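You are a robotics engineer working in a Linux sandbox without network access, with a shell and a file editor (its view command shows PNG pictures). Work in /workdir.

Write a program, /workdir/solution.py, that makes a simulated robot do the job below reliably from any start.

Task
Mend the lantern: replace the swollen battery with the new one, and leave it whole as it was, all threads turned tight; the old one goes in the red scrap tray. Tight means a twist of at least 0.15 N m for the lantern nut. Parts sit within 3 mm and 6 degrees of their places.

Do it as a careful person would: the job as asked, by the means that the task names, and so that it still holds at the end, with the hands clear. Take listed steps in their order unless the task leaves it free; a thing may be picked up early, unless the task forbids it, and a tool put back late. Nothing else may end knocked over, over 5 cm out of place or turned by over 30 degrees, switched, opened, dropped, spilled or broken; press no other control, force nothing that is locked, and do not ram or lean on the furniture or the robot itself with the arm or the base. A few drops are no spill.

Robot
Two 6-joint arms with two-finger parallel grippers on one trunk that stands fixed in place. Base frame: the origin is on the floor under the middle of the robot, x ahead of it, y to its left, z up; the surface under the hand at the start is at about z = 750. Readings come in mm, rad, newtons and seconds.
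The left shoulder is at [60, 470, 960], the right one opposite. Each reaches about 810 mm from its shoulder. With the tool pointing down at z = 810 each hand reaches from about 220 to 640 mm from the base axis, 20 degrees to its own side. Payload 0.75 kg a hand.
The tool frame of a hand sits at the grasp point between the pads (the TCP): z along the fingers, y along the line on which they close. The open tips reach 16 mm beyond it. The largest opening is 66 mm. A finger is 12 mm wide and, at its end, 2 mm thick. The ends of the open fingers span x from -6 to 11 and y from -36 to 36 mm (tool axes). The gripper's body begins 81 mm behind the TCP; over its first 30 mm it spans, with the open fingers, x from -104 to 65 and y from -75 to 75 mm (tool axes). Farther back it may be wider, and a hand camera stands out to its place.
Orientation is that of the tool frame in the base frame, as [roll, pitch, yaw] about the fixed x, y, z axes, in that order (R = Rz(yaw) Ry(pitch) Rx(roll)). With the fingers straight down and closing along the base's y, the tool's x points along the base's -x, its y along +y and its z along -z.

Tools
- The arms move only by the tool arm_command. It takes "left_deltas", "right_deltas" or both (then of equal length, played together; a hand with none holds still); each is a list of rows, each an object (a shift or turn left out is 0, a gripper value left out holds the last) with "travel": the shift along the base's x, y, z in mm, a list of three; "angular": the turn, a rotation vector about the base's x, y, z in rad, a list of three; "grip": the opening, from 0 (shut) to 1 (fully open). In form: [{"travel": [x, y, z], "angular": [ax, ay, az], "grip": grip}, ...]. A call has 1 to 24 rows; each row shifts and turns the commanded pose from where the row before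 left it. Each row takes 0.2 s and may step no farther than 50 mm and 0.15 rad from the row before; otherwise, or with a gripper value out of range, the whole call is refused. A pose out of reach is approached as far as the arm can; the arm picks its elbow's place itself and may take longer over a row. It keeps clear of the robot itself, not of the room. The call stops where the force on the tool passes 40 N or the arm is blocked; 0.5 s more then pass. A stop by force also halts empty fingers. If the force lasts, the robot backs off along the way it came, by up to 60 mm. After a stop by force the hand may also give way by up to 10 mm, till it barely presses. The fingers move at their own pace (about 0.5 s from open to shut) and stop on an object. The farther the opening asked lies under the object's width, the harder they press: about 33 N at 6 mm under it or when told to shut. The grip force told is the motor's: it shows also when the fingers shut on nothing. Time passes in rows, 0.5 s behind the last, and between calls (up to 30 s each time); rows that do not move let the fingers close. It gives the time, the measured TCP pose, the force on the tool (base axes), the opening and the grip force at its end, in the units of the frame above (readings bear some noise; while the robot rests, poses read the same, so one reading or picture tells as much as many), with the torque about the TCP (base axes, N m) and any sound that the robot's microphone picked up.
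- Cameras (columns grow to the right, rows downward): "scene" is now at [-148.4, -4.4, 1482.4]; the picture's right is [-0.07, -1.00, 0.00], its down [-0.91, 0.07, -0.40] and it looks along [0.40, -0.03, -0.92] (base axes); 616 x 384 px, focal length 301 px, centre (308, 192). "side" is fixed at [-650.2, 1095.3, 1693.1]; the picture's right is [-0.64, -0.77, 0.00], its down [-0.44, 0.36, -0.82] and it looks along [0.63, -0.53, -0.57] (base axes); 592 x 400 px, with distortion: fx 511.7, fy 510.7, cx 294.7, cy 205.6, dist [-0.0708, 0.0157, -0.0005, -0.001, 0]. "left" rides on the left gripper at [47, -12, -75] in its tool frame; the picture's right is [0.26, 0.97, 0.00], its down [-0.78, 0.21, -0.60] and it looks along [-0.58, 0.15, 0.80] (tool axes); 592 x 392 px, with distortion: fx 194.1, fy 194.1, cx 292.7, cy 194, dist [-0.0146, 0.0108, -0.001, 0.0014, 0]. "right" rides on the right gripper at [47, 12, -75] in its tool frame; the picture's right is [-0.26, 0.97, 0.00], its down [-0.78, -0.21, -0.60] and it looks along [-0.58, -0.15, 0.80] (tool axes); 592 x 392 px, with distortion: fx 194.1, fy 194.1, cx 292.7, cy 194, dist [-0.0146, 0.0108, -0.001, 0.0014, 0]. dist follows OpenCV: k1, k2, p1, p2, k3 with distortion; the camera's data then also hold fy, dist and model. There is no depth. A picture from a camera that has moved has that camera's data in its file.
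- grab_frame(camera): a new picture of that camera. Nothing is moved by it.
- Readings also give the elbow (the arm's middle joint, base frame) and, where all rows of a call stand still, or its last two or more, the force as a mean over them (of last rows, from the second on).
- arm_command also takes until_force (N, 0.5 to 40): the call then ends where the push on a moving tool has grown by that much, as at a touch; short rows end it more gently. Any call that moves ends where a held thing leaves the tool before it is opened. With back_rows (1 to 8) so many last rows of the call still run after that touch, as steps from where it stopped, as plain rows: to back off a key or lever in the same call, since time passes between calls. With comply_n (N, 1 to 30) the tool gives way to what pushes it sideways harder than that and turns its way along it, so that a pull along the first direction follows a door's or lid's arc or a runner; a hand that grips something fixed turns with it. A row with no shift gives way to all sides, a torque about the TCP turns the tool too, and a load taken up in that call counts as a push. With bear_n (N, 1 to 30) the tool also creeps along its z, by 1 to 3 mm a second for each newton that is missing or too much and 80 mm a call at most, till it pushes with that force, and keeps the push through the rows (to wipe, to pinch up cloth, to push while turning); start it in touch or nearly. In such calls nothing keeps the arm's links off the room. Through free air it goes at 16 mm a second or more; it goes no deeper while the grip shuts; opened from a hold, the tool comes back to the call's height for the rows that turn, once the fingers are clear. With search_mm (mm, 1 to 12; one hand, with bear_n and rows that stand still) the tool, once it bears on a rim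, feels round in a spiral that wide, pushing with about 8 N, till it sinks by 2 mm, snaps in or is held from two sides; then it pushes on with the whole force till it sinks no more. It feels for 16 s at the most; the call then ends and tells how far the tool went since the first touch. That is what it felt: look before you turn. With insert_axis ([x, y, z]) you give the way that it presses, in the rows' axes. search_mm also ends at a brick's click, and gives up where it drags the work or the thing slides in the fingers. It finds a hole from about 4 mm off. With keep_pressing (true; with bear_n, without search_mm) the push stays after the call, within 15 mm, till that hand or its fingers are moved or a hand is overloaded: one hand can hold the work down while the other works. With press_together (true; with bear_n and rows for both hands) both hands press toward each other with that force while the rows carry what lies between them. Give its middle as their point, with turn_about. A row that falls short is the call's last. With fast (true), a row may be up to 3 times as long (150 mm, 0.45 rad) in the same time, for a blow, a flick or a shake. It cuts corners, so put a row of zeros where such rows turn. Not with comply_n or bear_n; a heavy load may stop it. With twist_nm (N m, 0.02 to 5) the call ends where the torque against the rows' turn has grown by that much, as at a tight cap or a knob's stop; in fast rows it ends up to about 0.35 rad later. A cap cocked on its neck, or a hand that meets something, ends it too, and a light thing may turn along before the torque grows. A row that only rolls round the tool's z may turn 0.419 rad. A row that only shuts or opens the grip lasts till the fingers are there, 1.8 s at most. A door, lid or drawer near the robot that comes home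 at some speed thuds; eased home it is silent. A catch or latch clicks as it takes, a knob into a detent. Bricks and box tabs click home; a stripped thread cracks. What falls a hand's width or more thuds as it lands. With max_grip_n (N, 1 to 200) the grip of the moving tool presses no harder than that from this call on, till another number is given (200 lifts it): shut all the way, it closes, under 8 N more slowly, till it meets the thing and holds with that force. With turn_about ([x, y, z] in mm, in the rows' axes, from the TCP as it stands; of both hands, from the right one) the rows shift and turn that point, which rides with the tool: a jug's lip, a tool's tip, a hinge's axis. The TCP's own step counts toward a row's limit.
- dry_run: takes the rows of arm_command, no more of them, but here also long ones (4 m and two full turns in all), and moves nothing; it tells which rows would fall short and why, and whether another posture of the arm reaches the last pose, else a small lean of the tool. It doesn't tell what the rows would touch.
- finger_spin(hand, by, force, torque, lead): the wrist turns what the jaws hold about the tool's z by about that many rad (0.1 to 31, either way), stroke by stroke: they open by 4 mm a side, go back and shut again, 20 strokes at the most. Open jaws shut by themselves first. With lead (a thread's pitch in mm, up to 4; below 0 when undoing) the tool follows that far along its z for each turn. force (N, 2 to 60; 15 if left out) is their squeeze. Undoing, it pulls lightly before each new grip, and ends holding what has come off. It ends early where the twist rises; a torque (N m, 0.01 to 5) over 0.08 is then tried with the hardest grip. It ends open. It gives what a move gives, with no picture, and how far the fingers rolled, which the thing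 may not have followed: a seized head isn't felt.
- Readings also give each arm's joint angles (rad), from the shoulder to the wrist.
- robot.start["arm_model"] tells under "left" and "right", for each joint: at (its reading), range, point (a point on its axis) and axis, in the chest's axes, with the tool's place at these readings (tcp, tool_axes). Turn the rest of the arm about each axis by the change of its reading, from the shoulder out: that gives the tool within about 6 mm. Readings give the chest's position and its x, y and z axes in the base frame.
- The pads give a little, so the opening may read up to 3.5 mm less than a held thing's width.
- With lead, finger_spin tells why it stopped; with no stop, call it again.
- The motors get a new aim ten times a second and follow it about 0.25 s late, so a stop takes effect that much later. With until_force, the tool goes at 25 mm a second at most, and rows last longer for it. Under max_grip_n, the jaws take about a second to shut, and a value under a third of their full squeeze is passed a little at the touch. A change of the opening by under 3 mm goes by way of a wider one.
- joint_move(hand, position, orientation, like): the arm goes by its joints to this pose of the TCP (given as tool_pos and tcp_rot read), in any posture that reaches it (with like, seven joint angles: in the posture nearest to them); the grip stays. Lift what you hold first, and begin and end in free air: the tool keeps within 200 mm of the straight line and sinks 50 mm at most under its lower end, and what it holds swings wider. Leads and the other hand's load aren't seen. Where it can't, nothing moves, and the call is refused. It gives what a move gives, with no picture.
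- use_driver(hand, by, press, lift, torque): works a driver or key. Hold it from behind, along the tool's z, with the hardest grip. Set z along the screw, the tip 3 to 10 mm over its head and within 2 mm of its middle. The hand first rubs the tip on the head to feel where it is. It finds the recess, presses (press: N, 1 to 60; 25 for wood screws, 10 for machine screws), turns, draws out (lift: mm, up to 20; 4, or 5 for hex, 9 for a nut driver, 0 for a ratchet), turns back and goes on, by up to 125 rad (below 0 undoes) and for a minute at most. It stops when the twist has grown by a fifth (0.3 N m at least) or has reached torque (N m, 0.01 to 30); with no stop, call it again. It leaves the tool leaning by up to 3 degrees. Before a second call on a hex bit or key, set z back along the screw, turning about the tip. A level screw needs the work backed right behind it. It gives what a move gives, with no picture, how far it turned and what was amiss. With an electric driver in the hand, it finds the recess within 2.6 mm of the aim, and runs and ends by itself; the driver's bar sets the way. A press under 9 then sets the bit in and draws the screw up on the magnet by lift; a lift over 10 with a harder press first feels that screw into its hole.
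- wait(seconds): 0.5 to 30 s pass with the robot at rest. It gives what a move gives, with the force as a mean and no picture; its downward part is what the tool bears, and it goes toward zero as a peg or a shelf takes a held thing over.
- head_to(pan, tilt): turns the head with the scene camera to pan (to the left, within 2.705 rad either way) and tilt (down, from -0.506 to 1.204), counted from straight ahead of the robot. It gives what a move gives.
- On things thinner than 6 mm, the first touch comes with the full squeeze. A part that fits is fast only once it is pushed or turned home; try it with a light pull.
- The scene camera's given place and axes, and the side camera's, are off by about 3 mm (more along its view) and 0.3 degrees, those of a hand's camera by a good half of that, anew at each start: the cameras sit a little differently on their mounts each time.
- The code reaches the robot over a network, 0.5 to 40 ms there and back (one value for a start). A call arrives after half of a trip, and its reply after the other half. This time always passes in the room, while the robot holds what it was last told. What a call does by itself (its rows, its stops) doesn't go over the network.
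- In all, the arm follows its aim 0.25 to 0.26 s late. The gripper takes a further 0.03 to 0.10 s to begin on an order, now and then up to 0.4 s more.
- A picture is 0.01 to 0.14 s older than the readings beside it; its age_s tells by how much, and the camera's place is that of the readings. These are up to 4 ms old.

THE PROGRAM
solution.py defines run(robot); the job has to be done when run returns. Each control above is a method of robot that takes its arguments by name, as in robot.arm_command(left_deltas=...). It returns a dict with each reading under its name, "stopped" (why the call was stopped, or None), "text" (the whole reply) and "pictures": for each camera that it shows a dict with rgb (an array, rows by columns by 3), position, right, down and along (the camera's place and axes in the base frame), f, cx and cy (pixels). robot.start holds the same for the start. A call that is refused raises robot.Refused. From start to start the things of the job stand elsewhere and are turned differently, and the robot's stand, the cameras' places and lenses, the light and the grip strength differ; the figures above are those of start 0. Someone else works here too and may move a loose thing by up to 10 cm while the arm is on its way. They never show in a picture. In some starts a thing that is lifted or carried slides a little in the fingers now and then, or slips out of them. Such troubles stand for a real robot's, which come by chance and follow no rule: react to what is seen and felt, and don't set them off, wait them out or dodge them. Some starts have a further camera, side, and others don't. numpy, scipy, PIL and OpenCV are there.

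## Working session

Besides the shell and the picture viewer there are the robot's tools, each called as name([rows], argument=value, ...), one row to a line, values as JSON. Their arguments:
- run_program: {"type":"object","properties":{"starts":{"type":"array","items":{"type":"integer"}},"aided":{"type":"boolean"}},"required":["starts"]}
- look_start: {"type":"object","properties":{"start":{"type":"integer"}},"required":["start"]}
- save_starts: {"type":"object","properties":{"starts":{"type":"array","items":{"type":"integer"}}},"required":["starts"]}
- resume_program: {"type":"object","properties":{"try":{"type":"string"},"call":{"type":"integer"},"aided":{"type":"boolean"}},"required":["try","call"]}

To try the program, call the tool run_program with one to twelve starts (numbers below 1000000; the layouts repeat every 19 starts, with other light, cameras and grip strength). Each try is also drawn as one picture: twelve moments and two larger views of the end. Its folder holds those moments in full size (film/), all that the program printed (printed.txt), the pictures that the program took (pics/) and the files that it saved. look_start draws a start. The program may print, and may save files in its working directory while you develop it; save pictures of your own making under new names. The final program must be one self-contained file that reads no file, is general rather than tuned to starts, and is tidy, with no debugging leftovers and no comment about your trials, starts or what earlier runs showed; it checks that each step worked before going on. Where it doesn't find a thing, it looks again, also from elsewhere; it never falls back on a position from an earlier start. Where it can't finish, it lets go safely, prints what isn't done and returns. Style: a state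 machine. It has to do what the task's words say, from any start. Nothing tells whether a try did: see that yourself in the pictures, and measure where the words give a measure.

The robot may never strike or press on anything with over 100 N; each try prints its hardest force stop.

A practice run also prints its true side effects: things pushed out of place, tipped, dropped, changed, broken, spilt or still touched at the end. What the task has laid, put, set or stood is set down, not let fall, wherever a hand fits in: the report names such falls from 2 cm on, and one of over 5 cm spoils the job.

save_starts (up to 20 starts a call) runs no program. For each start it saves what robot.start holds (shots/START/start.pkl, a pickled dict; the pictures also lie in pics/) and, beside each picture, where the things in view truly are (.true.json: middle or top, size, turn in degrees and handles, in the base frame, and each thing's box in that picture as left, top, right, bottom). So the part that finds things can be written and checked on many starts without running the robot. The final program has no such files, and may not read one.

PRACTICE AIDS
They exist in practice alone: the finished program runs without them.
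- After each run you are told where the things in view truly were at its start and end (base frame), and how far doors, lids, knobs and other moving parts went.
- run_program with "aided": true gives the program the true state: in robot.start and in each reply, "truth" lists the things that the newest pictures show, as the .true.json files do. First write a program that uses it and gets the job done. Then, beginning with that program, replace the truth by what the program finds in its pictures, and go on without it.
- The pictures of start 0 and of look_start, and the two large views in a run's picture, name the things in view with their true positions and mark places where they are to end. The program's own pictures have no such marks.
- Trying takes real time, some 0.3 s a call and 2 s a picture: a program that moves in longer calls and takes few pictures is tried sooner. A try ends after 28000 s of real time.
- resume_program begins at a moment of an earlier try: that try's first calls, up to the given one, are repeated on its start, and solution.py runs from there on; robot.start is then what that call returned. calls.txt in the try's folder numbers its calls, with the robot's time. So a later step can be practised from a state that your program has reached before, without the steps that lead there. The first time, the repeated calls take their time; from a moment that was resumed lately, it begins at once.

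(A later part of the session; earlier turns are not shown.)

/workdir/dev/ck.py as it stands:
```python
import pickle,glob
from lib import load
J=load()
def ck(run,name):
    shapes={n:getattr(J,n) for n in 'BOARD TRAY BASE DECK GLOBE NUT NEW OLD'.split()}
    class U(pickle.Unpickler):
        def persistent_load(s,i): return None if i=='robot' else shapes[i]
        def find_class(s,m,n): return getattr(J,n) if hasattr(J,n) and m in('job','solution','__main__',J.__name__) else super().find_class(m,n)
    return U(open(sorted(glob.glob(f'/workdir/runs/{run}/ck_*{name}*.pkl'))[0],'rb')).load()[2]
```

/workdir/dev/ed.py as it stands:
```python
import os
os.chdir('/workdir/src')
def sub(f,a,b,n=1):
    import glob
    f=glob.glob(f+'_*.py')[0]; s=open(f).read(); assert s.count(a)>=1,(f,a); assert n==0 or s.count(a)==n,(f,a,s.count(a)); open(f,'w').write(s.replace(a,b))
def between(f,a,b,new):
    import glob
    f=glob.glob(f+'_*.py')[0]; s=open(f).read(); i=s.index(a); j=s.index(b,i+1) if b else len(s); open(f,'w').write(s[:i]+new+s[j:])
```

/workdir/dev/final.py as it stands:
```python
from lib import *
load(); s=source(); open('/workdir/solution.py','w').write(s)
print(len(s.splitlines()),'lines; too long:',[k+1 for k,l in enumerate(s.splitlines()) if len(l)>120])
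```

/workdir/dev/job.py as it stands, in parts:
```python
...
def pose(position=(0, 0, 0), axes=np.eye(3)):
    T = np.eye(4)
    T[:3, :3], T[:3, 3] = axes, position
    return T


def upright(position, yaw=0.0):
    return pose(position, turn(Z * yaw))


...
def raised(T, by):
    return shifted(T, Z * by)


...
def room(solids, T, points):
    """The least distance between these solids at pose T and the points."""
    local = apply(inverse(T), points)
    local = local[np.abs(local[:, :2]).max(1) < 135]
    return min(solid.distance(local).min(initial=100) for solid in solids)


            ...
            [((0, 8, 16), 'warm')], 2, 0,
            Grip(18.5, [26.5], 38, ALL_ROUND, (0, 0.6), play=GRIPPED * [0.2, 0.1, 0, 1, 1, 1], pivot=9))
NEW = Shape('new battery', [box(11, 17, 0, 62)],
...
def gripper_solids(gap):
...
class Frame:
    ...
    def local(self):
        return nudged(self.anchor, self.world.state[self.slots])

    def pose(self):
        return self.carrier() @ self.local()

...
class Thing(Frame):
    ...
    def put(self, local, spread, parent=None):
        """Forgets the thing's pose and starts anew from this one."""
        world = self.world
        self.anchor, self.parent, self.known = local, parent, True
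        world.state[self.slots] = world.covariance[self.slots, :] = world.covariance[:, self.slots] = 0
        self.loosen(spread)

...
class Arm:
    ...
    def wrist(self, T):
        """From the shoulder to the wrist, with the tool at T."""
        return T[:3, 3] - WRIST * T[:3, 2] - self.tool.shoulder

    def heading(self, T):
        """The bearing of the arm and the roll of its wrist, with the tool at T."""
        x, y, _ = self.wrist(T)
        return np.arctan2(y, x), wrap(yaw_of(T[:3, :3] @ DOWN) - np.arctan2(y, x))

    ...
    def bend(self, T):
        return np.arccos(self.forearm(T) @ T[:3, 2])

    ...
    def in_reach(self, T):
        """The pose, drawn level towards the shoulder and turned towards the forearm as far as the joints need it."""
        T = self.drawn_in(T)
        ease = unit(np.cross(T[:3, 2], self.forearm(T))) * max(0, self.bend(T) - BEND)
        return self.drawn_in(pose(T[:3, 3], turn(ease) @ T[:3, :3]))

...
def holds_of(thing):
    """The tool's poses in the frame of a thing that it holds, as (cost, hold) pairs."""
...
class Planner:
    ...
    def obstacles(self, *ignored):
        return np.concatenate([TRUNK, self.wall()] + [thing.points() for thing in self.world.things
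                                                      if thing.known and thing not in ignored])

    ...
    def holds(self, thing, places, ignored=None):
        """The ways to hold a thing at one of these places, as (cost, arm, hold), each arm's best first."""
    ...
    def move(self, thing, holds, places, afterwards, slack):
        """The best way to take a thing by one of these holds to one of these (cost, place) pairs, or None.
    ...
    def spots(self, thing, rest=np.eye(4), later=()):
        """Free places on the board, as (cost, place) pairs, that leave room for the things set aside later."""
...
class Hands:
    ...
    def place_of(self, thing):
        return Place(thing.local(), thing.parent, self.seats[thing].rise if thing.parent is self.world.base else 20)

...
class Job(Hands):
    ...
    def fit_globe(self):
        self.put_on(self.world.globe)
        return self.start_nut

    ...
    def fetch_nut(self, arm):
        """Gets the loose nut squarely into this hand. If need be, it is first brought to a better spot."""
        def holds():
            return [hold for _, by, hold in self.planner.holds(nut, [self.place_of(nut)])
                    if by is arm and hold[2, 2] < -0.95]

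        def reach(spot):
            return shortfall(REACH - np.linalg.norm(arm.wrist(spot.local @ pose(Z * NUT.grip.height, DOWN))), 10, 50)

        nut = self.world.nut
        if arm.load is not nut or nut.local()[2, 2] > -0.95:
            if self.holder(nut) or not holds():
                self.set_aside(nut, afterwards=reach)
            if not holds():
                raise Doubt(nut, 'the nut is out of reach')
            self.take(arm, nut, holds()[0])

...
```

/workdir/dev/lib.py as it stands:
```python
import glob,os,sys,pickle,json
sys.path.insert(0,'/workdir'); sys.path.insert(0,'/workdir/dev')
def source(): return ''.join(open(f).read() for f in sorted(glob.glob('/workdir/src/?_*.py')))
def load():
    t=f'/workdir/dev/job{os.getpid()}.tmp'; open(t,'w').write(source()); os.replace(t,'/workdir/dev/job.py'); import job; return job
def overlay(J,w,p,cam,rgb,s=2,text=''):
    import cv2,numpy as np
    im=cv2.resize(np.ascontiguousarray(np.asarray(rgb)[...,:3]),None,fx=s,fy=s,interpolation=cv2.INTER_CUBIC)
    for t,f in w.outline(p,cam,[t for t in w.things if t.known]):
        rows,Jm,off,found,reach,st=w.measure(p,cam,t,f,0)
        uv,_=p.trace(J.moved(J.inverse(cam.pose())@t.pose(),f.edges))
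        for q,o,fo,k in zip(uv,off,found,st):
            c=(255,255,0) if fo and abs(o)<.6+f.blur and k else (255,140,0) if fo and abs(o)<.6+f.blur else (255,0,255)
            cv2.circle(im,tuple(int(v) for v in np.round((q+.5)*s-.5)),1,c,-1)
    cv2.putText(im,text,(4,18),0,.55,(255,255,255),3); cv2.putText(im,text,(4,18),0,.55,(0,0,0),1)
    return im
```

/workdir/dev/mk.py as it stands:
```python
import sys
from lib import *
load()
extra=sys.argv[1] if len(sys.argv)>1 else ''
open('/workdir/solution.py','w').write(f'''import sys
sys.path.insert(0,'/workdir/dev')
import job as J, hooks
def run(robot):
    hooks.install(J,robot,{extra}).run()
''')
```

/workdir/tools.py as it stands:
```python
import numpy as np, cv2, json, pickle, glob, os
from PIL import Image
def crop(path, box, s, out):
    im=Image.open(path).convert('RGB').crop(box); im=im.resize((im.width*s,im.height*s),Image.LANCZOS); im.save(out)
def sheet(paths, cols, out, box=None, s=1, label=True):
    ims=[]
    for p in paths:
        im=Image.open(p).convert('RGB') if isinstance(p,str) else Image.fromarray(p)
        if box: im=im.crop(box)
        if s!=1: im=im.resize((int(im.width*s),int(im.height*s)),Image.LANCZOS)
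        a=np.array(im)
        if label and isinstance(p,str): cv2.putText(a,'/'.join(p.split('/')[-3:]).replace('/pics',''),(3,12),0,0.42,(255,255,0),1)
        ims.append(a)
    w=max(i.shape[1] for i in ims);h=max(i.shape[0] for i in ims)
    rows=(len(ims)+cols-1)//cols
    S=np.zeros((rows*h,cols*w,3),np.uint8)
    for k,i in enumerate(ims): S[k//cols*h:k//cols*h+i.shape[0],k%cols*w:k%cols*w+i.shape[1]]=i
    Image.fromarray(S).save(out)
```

```bash
cd /workdir/dev; export OMP_NUM_THREADS=1; cat > t_191.py <<'E'
from ck import *
import numpy as np,time,sys
np.set_printoptions(linewidth=200,suppress=True,precision=2)
job=ck('035_start191','start_nut'); w=job.world; nut=w.nut; B=w.base.pose(); print(B[:3,3],nut.pose()[:3,3],[(t.name,t.parent and t.parent.name) for t in w.things[2:]])
job.planner.slack=1
def one():
    h=job.planner.holds(nut,[job.place_of(nut)]); m=h and job.planner.move(nut,h,job.planner.spots(nut),None,0)
    return f'{m.arm.side[0]}{np.arccos(-m.hold[2,2]):.1f} ' if m else '  -  ' if not h else ' h-  '
print('real',one())
for r in (70,85,100):
    row=[]
    for a in np.arange(8)*np.pi/4:
        T=J.upright(B[:3,3]+[r*np.cos(a),r*np.sin(a),0]); nut.put(T,J.SLIDING); row.append(one())
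    print(r,*row)
for a in (np.pi/2,np.pi*3/4,np.pi):
  T=J.upright(B[:3,3]+[85*np.cos(a),85*np.sin(a),0]); nut.put(T,J.SLIDING); pts=job.planner.obstacles(nut); g=J.gripper_solids(38); arm=job.left
  o=[]
  for c,h in J.holds_of(nut):
    P=T@h; o.append([min(J.room(g,arm.in_reach(J.raised(P,l)),pts) for l in (0,40,80)),J.room(g,P,pts),np.linalg.norm(arm.wrist(P)),np.linalg.norm(arm.wrist(P)[:2]),arm.bend(P),arm.bend(J.raised(P,40)),arm.heading(P)[1],c])
  print(np.array(sorted(o)[::-1][:4]))
E
python t_191.py; cat /tmp/off.txt
```

```text
[310.5   72.73 756.  ] [278.95  -8.28 756.  ] [('lantern base', None), ('lantern deck', 'lantern base'), ('lantern globe', 'lantern base'), ('lantern nut', None), ('new battery', 'lantern base'), ('swollen battery', 'scrap tray')]
real r0.6 
70 l0.6  l0.6    -     -     -     -   r0.6  r0.6 
85 l0.6  l0.6    -     -     -     -   r0.6  r0.6 
100 l0.0  l0.0    -     -   l0.0  l0.0  l0.0  l0.0 
[[ -7.76  -7.76 400.72 400.46   0.76   0.86   2.47   0.  ]
 [ -7.88  -7.88 483.43 483.03   1.38   1.46   0.7   12.  ]
 [ -9.92  -9.92 448.37 447.94   1.19   1.26  -2.11   7.8 ]
 [ -9.92  -9.92 448.37 447.94   1.19   1.26   1.03  12.  ]]
[[ -7.51  -7.51 387.6  387.34   0.73   0.84  -2.87   0.  ]
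 [-14.13 -14.13 387.6  387.34   0.73   0.84   3.02   0.  ]
 [-14.37 -14.37 387.6  387.34   0.73   0.84  -2.48   0.  ]
 [-16.04 -16.04 345.55 345.     0.7    0.76   1.36   7.8 ]]
[[ -8.5   -8.5  430.73 430.49   0.82   0.92  -1.97   0.  ]
 [-11.24 -11.24 541.52 541.17   1.65   1.72   2.83   7.8 ]
 [-13.4  -13.4  430.73 430.49   0.82   0.92  -1.18   0.  ]
 [-13.5  -13.5  541.52 541.17   1.65   1.72  -0.31  12.  ]]
027_start47:293:new 301h:[ 4.  6. -0.]L(41s) 305h:[2. 6. 0.]L(42s) 307:-(29s) 309:[5. 8. 1.]L(20s) 317h:[ 7.  5. -1.]L(41s) 319h:[ 6.  6. -1.]L(41s) 321:[7. 4. 0.]L(29s) 323:[6. 4. 1.]L(14s)
027_start47:310:new 317h:[ 7.  5. -1.]L(28s) 321:[7. 4. 0.]L(20s) 323:[6. 4. 1.]L(13s) 330:[6. 4. 1.]L(11s) 337:[6. 4. 1.]L(10s) 344:[6. 4. 1.]L(10s) 356:[6. 3. 1.]L(5s) 363:[6. 4. 1.]L(5s)
```

```bash
cd /workdir/dev; export OMP_NUM_THREADS=1; python - <<'E'
from ed import *
sub('c',"ALL_ROUND, (0, 0.6), play","ALL_ROUND, (0, 0.3, 0.6), play")
sub('h',"hold[2, 2] < -0.95","hold[2, 2] < -0.98")
sub('h',"nut.local()[2, 2] > -0.95","nut.local()[2, 2] > -0.98")
E
python final.py; python t_191.py | head -5; cat /tmp/off.txt | tail -n +3; sed -n '140,170p' hooks.py | cut -c1-200; python mk.py "limit=900,resume='/workdir/runs/035_start191/ck_0405_start_nut.pkl'"; grep -n "^40[3-6] " ../runs/035_start191/calls.txt; sed -n '/STATE start_nut/{x;p;x;q};h' ../runs/035_start191/log.txt | cut -c1-80; wc -l ../runs/035_start191/calls.txt; tail -1 ../runs/035_start191/log.txt | cut -c1-60
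```

```text
1939 lines; too long: []
[310.5   72.73 756.  ] [278.95  -8.28 756.  ] [('lantern base', None), ('lantern deck', 'lantern base'), ('lantern globe', 'lantern base'), ('lantern nut', None), ('new battery', 'lantern base'), ('swollen battery', 'scrap tray')]
real l0.3 
70 l0.6  l0.3    -     -     -     -   r0.6  r0.6 
85 l0.3  l0.3    -     -     -     -   l0.3  r0.3 
100 l0.3  l0.3    -     -   l0.0  l0.0  l0.3  l0.0 
    px.moves=moves or {}
    px.say=say; px.desc=desc
    if resume:
        px.n,name,job=U(open(resume,'rb')).load(); job.state=getattr(job,first or name); job.tries.clear()
        if slipped:
            side,key,px.n=slipped; arm=getattr(job,side); t=getattr(job.world,key)
            for a in job.arms: a.take(robot.start); a.command=a.reading; a.parked=a is not arm
            t.put(J.inverse(J.pose(J.Z*t.shape.grip.height,J.DOWN)),J.GRIPPED,arm.tool); arm.load=t; arm.opening=t.shape.grip.opening
            job.recover()
        return job
    return J.Job(px)
403:403 585.8 s arm_command
404:404 587.8 s arm_command
405:405 587.8 s grab_frame
406:406 589.4 s arm_command
#405 t588   look l [311.3  70.8 933.7] y-68.1 t11.2 g66.0 0.5s | board[3.3 3.  0
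480 ../runs/035_start191/calls.txt
#479 t688     line r [ 300. -430. 1100.] err [-2.6  1.8  3.5
```

resume_program(try="035_start191", call=405, aided=true)

```text
start 191: the program ran to its end; ended at 821 s after 168 calls; force stops 0; side effects: none; picture: runs/036_start191/film.png
truly, at the start (base frame, mm): lantern base middle [310.0, 65.0, 830.0], turned -45.0 degrees; new battery middle [395.0, 107.0, 788.0], turned 89.0 degrees; lantern deck middle [310.0, 66.0, 845.0], turned -45.0 degrees; lantern globe middle [310.0, 66.0, 864.0], turned -45.0 degrees; lantern nut middle [310.0, 66.0, 906.0], turned -45.0 degrees; red scrap tray inside top [365.0, -304.0, 754.0], turned -86.0 degrees; blue repair board middle [326.0, 54.0, 754.0], turned -87.0 degrees; tweezers middle [479.0, -78.0, 755.0], turned 76.0 degrees; red scrap tray middle [365.0, -304.0, 765.0], turned -86.0 degrees; tweezer leaf middle [481.0, -91.0, 754.0], turned to -0.0 degrees (shut 0.0, open 4.0); red tester clip middle [534.0, 152.0, 755.0], turned -98.0 degrees; red probe lead middle [505.0, 12.0, 753.0]; black tester clip middle [546.0, 209.0, 755.0], turned -56.0 degrees; red probe plug middle [545.0, 124.0, 754.0], turned -98.0 degrees; lantern leaflet middle [319.0, 501.0, 883.0], turned -92.0 degrees; black probe lead middle [546.0, 119.0, 754.0]
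truly, at the end (base frame, mm): lantern base middle [304.0, 70.0, 830.0], turned -50.0 degrees; new battery middle [288.0, 90.0, 793.0], turned -50.0 degrees; lantern deck middle [305.0, 70.0, 845.0], turned -50.0 degrees; lantern globe middle [305.0, 71.0, 864.0], turned -50.0 degrees; lantern nut middle [305.0, 71.0, 906.0], turned -51.0 degrees; swollen battery middle [377.0, -301.0, 786.0], turned -153.0 degrees; red scrap tray inside top [365.0, -304.0, 754.0], turned -86.0 degrees; lantern leaflet middle [319.0, 501.0, 883.0], turned -92.0 degrees; red scrap tray middle [365.0, -304.0, 765.0], turned -86.0 degrees; iron strip switch middle [486.0, -575.0, 781.0], turned to -12.0 degrees (shut -12.0, open 12.0); short stand iron plug middle [487.0, -630.0, 801.0], turned 90.0 degrees; empty bulb housing middle [550.0, -322.0, 769.0], turned 71.0 degrees; spring stand iron plug middle [487.0, -690.0, 801.0], turned 90.0 degrees; green hook clip lead middle [571.0, 350.0, 752.0]
truly, parts that move: tweezer leaf turns from 0 (shut) to 4 (open) degrees: -0 at the start, -0 to -0 on the way, -0 at the end; iron strip switch turns from -12 (shut) to 12 (open) degrees: -12 at the start, -12 to -12 on the way, -12 at the end; pump plunger slides from 0 (shut) to 40 (open) mm: -0 at the start, -0 to -0 on the way, -0 at the end
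The nut is on by 6.3 turns and tight with 0.25 N m.
The lantern is mended.
```

```bash
cd /workdir/dev; export OMP_NUM_THREADS=1; (timeout 500 python t_off.py 029_start26:278:new > /tmp/off1.txt 2>&1 &); timeout 500 python t_off.py 029_start30:251:old 029_start36:240:old 030_start47:295:new; cat /tmp/off1.txt
```

```text
029_start30:251:old 259h:-(21s) 263h:-(21s) 266:-(7s) 271h:-(20s) 274:-(13s) 279h:-(20s) 282:[ 3. -1. -6.]L(5s) 284:[ 2. -1. -4.]L(11s)
029_start36:240:old 248h:[9. 4. 7.]L(38s) 252h:[9. 4. 7.]L(38s) 255:[ 4.  4. -0.]L(8s) 257:[ 4.  4. -1.]L(25s) 259:[ 4.  5. -2.]L(20s) 267:[ 4.  5. -2.]L(17s) 271:-(19s) 274:-(5s)
030_start47:295:new 303h:[ 6.  6. -0.]L(47s) 308:[18.  6. -0.]L(25s) 310:[7. 7. 0.]L(8s) 317:[18.  7.  0.]L(5s) 326h:[ 6.  6. -0.]L(47s) 329:[ 7.  6. -0.]L(25s) 331:[19.  7.  1.]L(8s) 337:[18.  7.  0.]L(6s)
029_start26:278:new 286h:[-157.   99.   19.](23s) 291:-(14s) 293:-(6s) 295:-(7s) 306h:[-157.  100.   19.](22s) 308h:[-157.  100.   19.](22s) 311:-(3s) 316h:-(23s)
```

```bash
cd /workdir; ls; wc -l src/*; ls dev; head -c 600 solution.py
```

```text
dev
pics
runs
shots
solution.py
src
src_v1
src_v10a
src_v2
src_v3
src_v4
src_v5
src_v6
src_v7
src_v8
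src_v9
start0
tools.py
v
  182 src/a_geom.py
  105 src/b_picture.py
  112 src/c_shapes.py
  356 src/d_world.py
  253 src/e_arm.py
  185 src/f_plan.py
  331 src/g_hands.py
  415 src/h_job.py
 1939 total
__pycache__
bench.py
bench.sh
benchr.py
body.pkl
bundle.py
bv.py
cal.py
ck.py
crop.py
drift.py
e1.py
ed.py
events.py
ex.py
final.py
fing.py
fit1.py
hooks.py
j1.py
j2.py
j3.py
j4.py
jall.py
job.py
joints.py
jp.py
jres.py
kin.py
lay.py
lg.sh
lib.py
mk.py
mkl.py
mkq.py
mount.py
ov.py
phase.py
queue
rp.py
rp2.py
slides.py
sweep.pkl
t1.py
t_191.py
t_311.py
t_53.py
t_53b.py
t_body.py
t_body2.py
t_chg.py
t_col.py
t_dbg.py
t_f2.py
t_fuzz.py
t_ghost.py
t_lie.py
t_off.py
t_old.py
t_peer.py
t_plan.py
t_plan2.py
t_scene.py
t_sweep.py
t_tight.py
t_tint.py
t_true.py
tight.py
vis.py
vw.py
import sys
sys.path.insert(0,'/workdir/dev')
import job as J, hooks
def run(robot):
    hooks.install(J,robot,limit=900,resume='/workdir/runs/035_start191/ck_0405_start_nut.pkl').run()
```

```bash
cd /workdir; cat src/a_geom* src/b_picture* src/c_shapes*
```

```text
"""Mend the lantern: swap its swollen battery for the new one and close it again.

The arms' readings are only roughly true, so one Kalman filter keeps the arms' errors, the cameras'
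mounts and the poses of all things, and every picture corrects it by the edges of known shapes.
A state machine takes the lantern apart, changes the battery and puts it together again.
Lengths are in mm, angles in rad, poses are 4 x 4 matrices in the robot's base frame.
"""
from collections import Counter, namedtuple
from contextlib import suppress
from functools import partial

import cv2
import numpy as np
from scipy.ndimage import gaussian_filter1d
from scipy.spatial import ConvexHull, cKDTree
from scipy.spatial.transform import Rotation

# ---------------------------------------------------------------------------------------- geometry

X, Y, Z = np.eye(3)
DOWN = np.diag([-1.0, 1.0, -1.0])


def unit(v):
    return v / np.maximum(np.linalg.norm(v, axis=-1, keepdims=True), 1e-12)


def wrap(angle):
    return (angle + np.pi) % (2 * np.pi) - np.pi


def turn(vector):
    return cv2.Rodrigues(np.asarray(vector, float))[0]


def turn_of(matrix):
    return Rotation.from_matrix(matrix[:3, :3]).as_rotvec()


def pose(position=(0, 0, 0), axes=np.eye(3)):
    T = np.eye(4)
    T[:3, :3], T[:3, 3] = axes, position
    return T


def upright(position, yaw=0.0):
    return pose(position, turn(Z * yaw))


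def inverse(T):
    return pose(-T[:3, :3].T @ T[:3, 3], T[:3, :3].T)


def apply(T, points):
    return np.asarray(points, float) @ T[:3, :3].T + T[:3, 3]


def shifted(T, by):
    return pose(T[:3, 3] + by, T[:3, :3])


def raised(T, by):
    return shifted(T, Z * by)


def yaw_of(T):
    return np.arctan2(T[1, 0] - T[0, 1], T[0, 0] + T[1, 1])


def apart(A, B):
    """Level distance between two poses."""
    return np.linalg.norm(A[:2, 3] - B[:2, 3])


def angle_between(A, B):
    return np.linalg.norm(turn_of(A @ inverse(B)))


def nearest_rotation(matrix):
    u, _, v = np.linalg.svd(matrix)
    return u @ v


class Block:
    """A box, or the upright cylinder that fills it."""

    def __init__(self, low, high, is_round=False):
        self.low, self.high, self.is_round = np.array(low, float), np.array(high, float), is_round
        self.middle, self.half = (self.low + self.high) / 2, (self.high - self.low) / 2

    def distance(self, points):
        d = np.abs(points - self.middle)
        if self.is_round:
            d = np.column_stack([np.hypot(d[:, 0], d[:, 1]) - self.half[0], d[:, 2] - self.half[2]])
        else:
            d = d - self.half
        return np.linalg.norm(np.maximum(d, 0), axis=1) + np.minimum(d.max(1), 0)

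    def entry(self, eye, points):
        """Where each sight line enters the block (0 at the eye, 1 at the point), or infinity."""
        ray = points - eye
        ray = np.where(np.abs(ray) < 1e-9, 1e-9, ray)
        a, b = (self.low - eye) / ray, (self.high - eye) / ray
        near, far = np.minimum(a, b), np.maximum(a, b)
        if self.is_round:
            off, square = eye[:2] - self.middle[:2], (ray[:, :2] ** 2).sum(1)
            mid = -ray[:, :2] @ off / square
            room = mid ** 2 - (off @ off - self.half[0] ** 2) / square
            half = np.sign(room) * np.sqrt(np.abs(room))
            near[:, :2], far[:, :2] = (mid - half)[:, None], (mid + half)[:, None]
        near, far = near.max(1), far.min(1)
        return np.where((near < far) & (far > 0), near, np.inf)

    def skin(self, step=9.0):
        """Points spread over the block's surface."""
        counts = np.ceil(2 * self.half / step).astype(int) + 1
        grid = np.stack(np.meshgrid(*[np.linspace(-1, 1, n) for n in counts]), -1).reshape(-1, 3)
        grid = grid[np.abs(grid).max(1) > 0.999]
        if self.is_round:
            grid[:, :2] = unit(grid[:, :2]) * np.abs(grid[:, :2]).max(1, keepdims=True)
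        return self.middle + grid * self.half


def room(solids, T, points):
    """The least distance between these solids at pose T and the points."""
    local = apply(inverse(T), points)
    local = local[np.abs(local[:, :2]).max(1) < 135]
    return min(solid.distance(local).min(initial=100) for solid in solids)


def box(half_x, half_y, bottom, top):
    return Block((-half_x, -half_y, bottom), (half_x, half_y, top))


def drum(radius, bottom, top):
    return Block((-radius, -radius, bottom), (radius, radius, top), is_round=True)


# Edges are rows of five vectors: a point, the edge's direction, the way out of the shape, and the
# normals of the two faces that meet there. An edge shows where just one of them faces the eye.

def line(a, b, out, face, other_face=(0, 0, 0), step=3.0):
    a, b = np.array(a, float), np.array(b, float)
    count = max(3, round(np.linalg.norm(b - a) / step))
    share = (np.arange(count)[:, None] + 1) / (count + 1)
    rest = np.array([unit(b - a), out, face, other_face], float)
    return np.concatenate([(a + (b - a) * share)[:, None], np.tile(rest, (count, 1, 1))], 1)


def box_outline(block, step=3.0):
    lines = []
    for k in range(3):
        along, u, v = np.roll(np.eye(3), -k, 0)
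        for m, n in ((u, v), (u, -v), (-u, v), (-u, -v)):
            corner = block.middle + (m + n) * block.half
            lines.append(line(corner - along * block.half, corner + along * block.half, m + n, m, n, step))
    return np.concatenate(lines)


def ring(radius, height, face=Z, wall=False, count=36):
    angle = np.arange(count) * 2 * np.pi / count
    out = np.column_stack([np.cos(angle), np.sin(angle), 0 * angle])
    face = np.tile(face, (count, 1))
    return np.stack([out * radius + Z * height, np.cross(Z, out), out + face * wall, face, out * wall], 1)


def drum_outline(radius, bottom, top, count=36):
    return np.concatenate([ring(radius, top, Z, True, count), ring(radius, bottom, -Z, True, count)])


def patch(middle, u, v):
    """The border of a flat rectangular mark with half sides u and v; it faces along u x v."""
    middle, u, v = np.array([middle, u, v], float)
    face = unit(np.cross(u, v))
    return np.concatenate([line(middle + a - b, middle + a + b, unit(a), face, step=2.0)
                           for a, b in ((u, v), (-u, v), (v, u), (-v, u))])


def moved(T, edges):
    edges = edges @ T[:3, :3].T
    edges[:, 0] += T[:3, 3]
    return edges


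# ---------------------------------------------------------------------------------------- pictures

# A channel's least value on the colour that it tells, and its least fall at an edge: outright and as a share.
Channel = namedtuple('Channel', 'level step share', defaults=(0, 0.45))
CHANNELS = dict(green=Channel(5, 11), warm=Channel(22, 25), azure=Channel(35, 25), blue=Channel(25, 18),
                light=Channel(50, 22, 0.2), dark=Channel(180), grey=Channel(68))


class Picture:
    """One camera picture, split into the colour channels that the shapes are told by."""

    def __init__(self, data):
        r, g, b = np.moveaxis(np.asarray(data['rgb'], np.float32)[..., :3], -1, 0)
        least, most = np.min([r, g, b], 0), np.max([r, g, b], 0)
        self.channels = dict(green=g - (r + b) / 2, warm=r - 0.6 * g - 0.4 * b, azure=b - r, blue=b - g,
                             light=(r + g + b) / 3, dark=255 - (r + g + b) / 3, grey=100 * (least + 5) / (most + 5))
        self.exposure = np.clip(cv2.dilate(most, np.ones((5, 5))) / 130, 0.35, 1)
        self.glare, self.tint = (least > 215) & (g > 240), (r - b) / (r + b + 10)
        self.height, self.width = r.shape
        self.given = pose(data['position'],
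                          nearest_rotation(np.column_stack([data['right'], data['down'], data['along']])))
        self.focal = np.array([data['f'], data.get('fy', data['f'])])
        self.centre = np.array([data['cx'], data['cy']]) - 0.5
        self.distortion = np.array(data.get('dist', np.zeros(5)), float)
        self.open = np.zeros(r.shape, np.uint8)
        self.open[3:-3, 3:-3] = 1

    def project(self, points):
        """Pixels of points that are given in the camera's own frame."""
        flat = np.clip(points[..., :2] / np.maximum(points[..., 2:], 1.0), -3, 3)
        x, y = flat[..., 0], flat[..., 1]
        k1, k2, p1, p2, k3 = self.distortion
        rr = x * x + y * y
        gain = 1 + rr * (k1 + rr * (k2 + rr * k3))
        bent = np.stack([x * gain + 2 * p1 * x * y + p2 * (rr + 2 * x * x),
                         y * gain + 2 * p2 * x * y + p1 * (rr + 2 * y * y)], -1)
        return bent * self.focal + self.centre

    def read(self, image, pixels):
        column = np.clip(np.rint(pixels[..., 0]), 0, self.width - 1).astype(int)
        row = np.clip(np.rint(pixels[..., 1]), 0, self.height - 1).astype(int)
        return image[row, column]

    def shows(self, pixels):
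        return self.read(self.open, pixels) > 0

    def cover(self, points):
        """Marks what lies within the hull of these camera-frame points as hidden."""
        hull = cv2.convexHull(np.rint(self.project(points)).astype(np.int32))
        cv2.fillConvexPoly(self.open, hull, 0)
        cv2.polylines(self.open, [hull], True, 0, 5)

    def changes(self, earlier):
        """The pixels near which this picture differs from an earlier one from the same place."""
        change = np.max([np.abs(cv2.blur(self.channels[name] - earlier.channels[name], (5, 5)))
                         for name in ('light', 'warm')], axis=0)
        return cv2.dilate(change, np.ones((9, 9))) > 30

    def trace(self, edges):
        """Pixels and outward pixel normals of camera-frame edges."""
        pixels = self.project(edges[..., 0, :])
        along = unit(self.project(edges[..., 0, :] + 0.05 * edges[..., 1, :]) - pixels)
        normals = along[..., ::-1] * [1, -1]
        out = self.project(edges[..., 0, :] + 0.05 * edges[..., 2, :]) - pixels
        return pixels, normals * np.where((out * normals).sum(-1, keepdims=True) < 0, -1, 1)

    def find_edges(self, feature, pixels, normals, reach):
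        """How far along each normal the feature's colour step lies, and whether there is one."""
        offsets = np.arange(-np.ceil(reach.max()) - 3, np.ceil(reach.max()) + 3.1, 0.5)
        profile = 0
        for side in (-1, 0, 1):
            at = (pixels + side * normals[:, ::-1] * [1, -1])[:, None] + offsets[:, None] * normals[:, None]
            profile += cv2.remap(self.channels[feature.channel], at.astype(np.float32), None,
                                 cv2.INTER_LINEAR, borderMode=cv2.BORDER_REPLICATE) / 3
        slope = -2 * gaussian_filter1d(profile, 1.2, axis=1, order=1)
        slope = feature.sign * slope if feature.sign else np.abs(slope)
        peak = (slope >= np.roll(slope, 1, 1)) & (slope > np.roll(slope, -1, 1))
        far = np.abs(offsets) / reach[:, None]
        merit = np.where(peak & (far <= 1), slope * np.exp(-0.5 * far ** 2), 0)
        rows, best = np.arange(len(pixels)), np.clip(merit.argmax(1), 1, len(offsets) - 2)
        a, b, c = (slope[rows, best + k] for k in (-1, 0, 1))
        found = (merit[rows, best] > 0) & (b > self.read(self.exposure, pixels) * CHANNELS[feature.channel].step / 4)
        return offsets[best] + 0.25 * (a - c) / np.minimum(a - 2 * b + c, -1e-6), found

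    def has_step(self, feature, pixels, normals, span):
        """Whether the feature's colour lies `span` pixels to one side of each edge and not to the other."""
        image, step = self.channels[feature.channel], normals * ((feature.sign or 1) * span)[..., None]
        sides = self.read(image, pixels - step), self.read(image, pixels + step)
        low, high = sides[::-1] if feature.sign else np.sort(sides, axis=0)
        channel, scale = CHANNELS[feature.channel], self.read(self.exposure, pixels - step)
        return (high > scale * channel.level) & (high - low > np.maximum(scale * channel.step, channel.share * high))

    def support(self, feature, T, shifts, grain):
        """How many of a feature's edges show and should show, at its camera-frame pose T plus each shift."""
        edges = np.repeat(moved(T, feature.edges)[None], len(shifts), 0).astype(np.float32)
        edges[:, :, 0] += shifts[:, None]
        facing = np.einsum('ijk,ijlk->ijl', edges[:, :, 0], edges[:, :, 3:]) < 0
        which, _ = chosen = np.nonzero(facing[..., 0] != facing[..., 1])
        edges = edges[chosen]
        pixels, normals = self.trace(edges)
        shown = self.shows(pixels)
        hit = self.has_step(feature, pixels, normals, np.maximum(0.8 * grain * self.focal[0] / edges[:, 0, 2], 1.3))
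        return np.array([np.bincount(which, counted, len(shifts)) for counted in (shown & hit, shown)])


# ------------------------------------------------------------------------------------------ shapes

# A feature's channel is higher inside its edges than outside (sign 1), lower (-1) or either (0). `blur`
# is how well its edges are defined, in pixels. `against` names the only background that it shows on.
Feature = namedtuple('Feature', 'edges channel sign blur against', defaults=(1, 0.4, None))

# Standard deviations of a pose: three turns, then three shifts, in the axes of what it rides on.
SLIDING = np.array([0, 0, 0.04, 3, 3, 0])
ASKEW = np.array([0.04, 0.04, 0.1, 3.5, 3.5, 2.5])
SEATED = np.array([0.002, 0.002, 0.008, 0.3, 0.3, 0.2])
GRIPPED = np.array([0.012, 0.04, 0.03, 1.5, 0.7, 1.5])

# The TCP's height over a thing's foot, the gaps when it is held and the gap when it is let go, the
# tool's yaws against the thing (the better ones first), its leans either way, the lean that gives its
# camera the best view, how much the thing may shift as it is gripped, and how far beyond the TCP the
# point lies that the tool leans about.
Grip = namedtuple('Grip', 'height widths opening yaws leans best_lean play pivot',
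                  defaults=((0, 0.2, 0.4), 0.0, GRIPPED, 0.0))

# A shape's origin is the middle of its foot. `marks` are points with the channel that is high there,
# `grain` the step for searching it and `period` the turn after which it looks the same (0: round).
# `falls` are the poses over the ground in which it may lie once it has toppled, each with its marks.
Shape = namedtuple('Shape', 'name solids features marks grain period grip falls', defaults=(None, ()))

TABLE, FLOOR = 750.0, 756.0    # heights of the table and of the repair board's floor
ROD_TIP, RIM, LIP = 149.0, 50.0, 54.0    # heights on the lantern's base
LABEL = 37.5    # the height of a battery label's middle
CORE = np.mgrid[-5:6:5, -10:11:5, 8:55:5].reshape(3, -1).T    # points well within a battery
ALL_ROUND = np.arange(16) * np.pi / 8


def terminal(y, channel):
    return Feature(patch((0, y, 62.2), X * 8.4, Y * 5.3), channel)


def labels(x):
    faces = [patch((side * x, 0, LABEL), side * Y * 13.2, Z * 12.6) for side in (1, -1)]
    return Feature(np.concatenate(faces), 'light')


def walls(half, height):
    return [Block(way * (half - 2) - extent, way * (half - 2) + extent + Z * height)
            for way in (X, Y, -X, -Y) for extent in [half * (X + Y) - (half - 2) * np.abs(way)]]


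TOPPLED = [(pose((-31, 0, height), turn(Y * np.pi / 2) @ turn(Z * k * np.pi / 2)), [((0, 0, 31), 'grey')])
           for k, height in enumerate((11, 17, 11, 17))]    # a battery on each of its four sides
BOARD = Shape('repair board', [], [Feature(box_outline(box(210, 105, -5.5, 3.8), 8), 'azure')],
              [((x, 0, 0), 'azure') for x in (-170, 170)], 12, np.pi)
TRAY = Shape('scrap tray', [box(60, 60, 0, 4), *walls(60, 30)],
             [Feature(box_outline(box(60, 60, 1.5, 29.5), 6), 'warm')], [((0, 0, 4), 'warm')], 7, np.pi / 2)
BASE = Shape('lantern base', [box(50, 29, 0, RIM), box(46, 24.8, RIM, LIP), drum(3, RIM, ROD_TIP)],
             [Feature(box_outline(box(49.8, 29, 4.7, 50.7)), 'green', against='no green'),
              Feature(box_outline(box(46, 24.8, 50.7, LIP)), 'green', -1, 0.6, 'lantern base')],
             [((x, 0, RIM), 'green') for x in (-48, 48)], 3, np.pi)
DECK = Shape('lantern deck', [box(50, 29, 0, 24), drum(24.5, 24, 26.4), drum(11, 26, 78)],
             [Feature(box_outline(box(50, 29, 0, 24)), 'green', against='no green'),
              Feature(drum_outline(24.5, 24, 26.4), 'green', -1, 0.6),
              Feature(ring(3.7, 78, count=16), 'light', -1)],
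             [((x, 0, 24), 'green') for x in (-40, 40)], 4, np.pi,
             Grip(72, [20], 38, [side * np.pi / 2 + skew for skew in (0, -0.3, 0.3) for side in (1, -1)],
                  best_lean=-0.4))
GLOBE = Shape('lantern globe', [drum(27.5, 0, 60), drum(29, 60, 65.4), drum(14, 65, 67.5)],
              [Feature(drum_outline(29, 60.3, 65.4, 48), 'green', against='no green'),
               Feature(ring(3.5, 68, count=16), 'green', -1)],
              [((x, 0, 67), 'green') for x in (-20, 20)], 3, 0, Grip(65, [55.5], 66, ALL_ROUND))
NUT = Shape('lantern nut', [drum(13.5, 0, 16)],
            [Feature(drum_outline(13.1, 1.5, 16.4, 47), 'warm', blur=0.9),
             Feature(ring(3.1, 16, count=16), 'light', -1)],
            [((0, 8, 16), 'warm')], 2, 0,
            Grip(18.5, [26.5], 38, ALL_ROUND, (0, 0.3, 0.6), play=GRIPPED * [0.2, 0.1, 0, 1, 1, 1], pivot=9))
NEW = Shape('new battery', [box(11, 17, 0, 62)],
            [Feature(box_outline(box(10.6, 16.6, 0, 61.8)), 'azure', -1, against=BOARD.name),
             Feature(box_outline(box(10.6, 16.6, 0, 61.8)), 'light', 0, against='table'),
             terminal(-10.1, 'warm'), terminal(10.1, 'blue'), labels(11.2)],
            [((0, -10.1, 62), 'warm'), ((0, 0, 8), 'dark')], 2.5, 2 * np.pi,
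            Grip(67, [33, 22], 43, (0, np.pi, np.pi / 2, -np.pi / 2), (0, 0.2, 0.4, 0.6), -0.2), TOPPLED)
OLD = Shape('swollen battery', [box(10.1, 16.1, 0, 62), box(12.5, 12, 25, 50)],
            [Feature(box_outline(box(10.1, 16.1, 0, 62)), 'azure', -1, 0.9, BOARD.name),
             Feature(box_outline(box(10.1, 16.1, 0, 62)), 'warm', -1, 0.9, TRAY.name),
             Feature(box_outline(box(10.1, 16.1, 0, 62)), 'light', 0, 0.9, 'table'),
             terminal(-10.1, 'warm'), labels(12.9)],
            NEW.marks, 2.5, 2 * np.pi, NEW.grip, TOPPLED)


def finger_edges(gap):
    """The straight parts of both fingers' outlines, as the hand's camera sees them."""
    h, lines = gap / 2, []
    for side in ([1, 1, 1], [1, -1, 1]):
        for a, b, out in (((9, h + 3.6, 13.6), (14, h + 14.6, -11), X),
                          ((-2.2, h + 0.3, 12.8), (-15.4, h + 3.95, -24), -Y),
                          ((9.5, h + 0.05, 16), (0, h, 16), -Y)):
            lines.append(line(a, b, out, -Z, step=2.0) * side)
    return np.concatenate(lines)


def finger_hulls(gap):
    """Points whose hull in the hand's camera covers one finger, for each finger."""
    points = np.array([(10.5, 0, 16), (-1, 0, 16), (9, 3, 16), (14.5, 16, -14), (-15.4, 4, -24), (-28, 7, -60),
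                       (19, 28, -32), (19, 45, -36), (0, 50, -75), (-28, 50, -75)]) + Y * gap / 2
    return points, points * [1, -1, 1]


def gripper_solids(gap):
    solids = [Block((-55, -75, -260), (42, 75, -81)), Block((-104, -48, -260), (65, 48, -81)),
              Block((-16, -35, -81), (30, 35, -72)), Block((30, -35, -81), (65, 35, -68))]
    for low, high in (((-6, 0, 0), (12, 9, 16)), ((-14, 0, -20), (16, 20, 0)), ((-36, 0, -81), (28, 42, -20))):
        low, high = np.array([low, high]) + Y * gap / 2
        solids += [Block(low, high), Block((low[0], -high[1], low[2]), (high[0], -low[1], high[2]))]
    return solids
```

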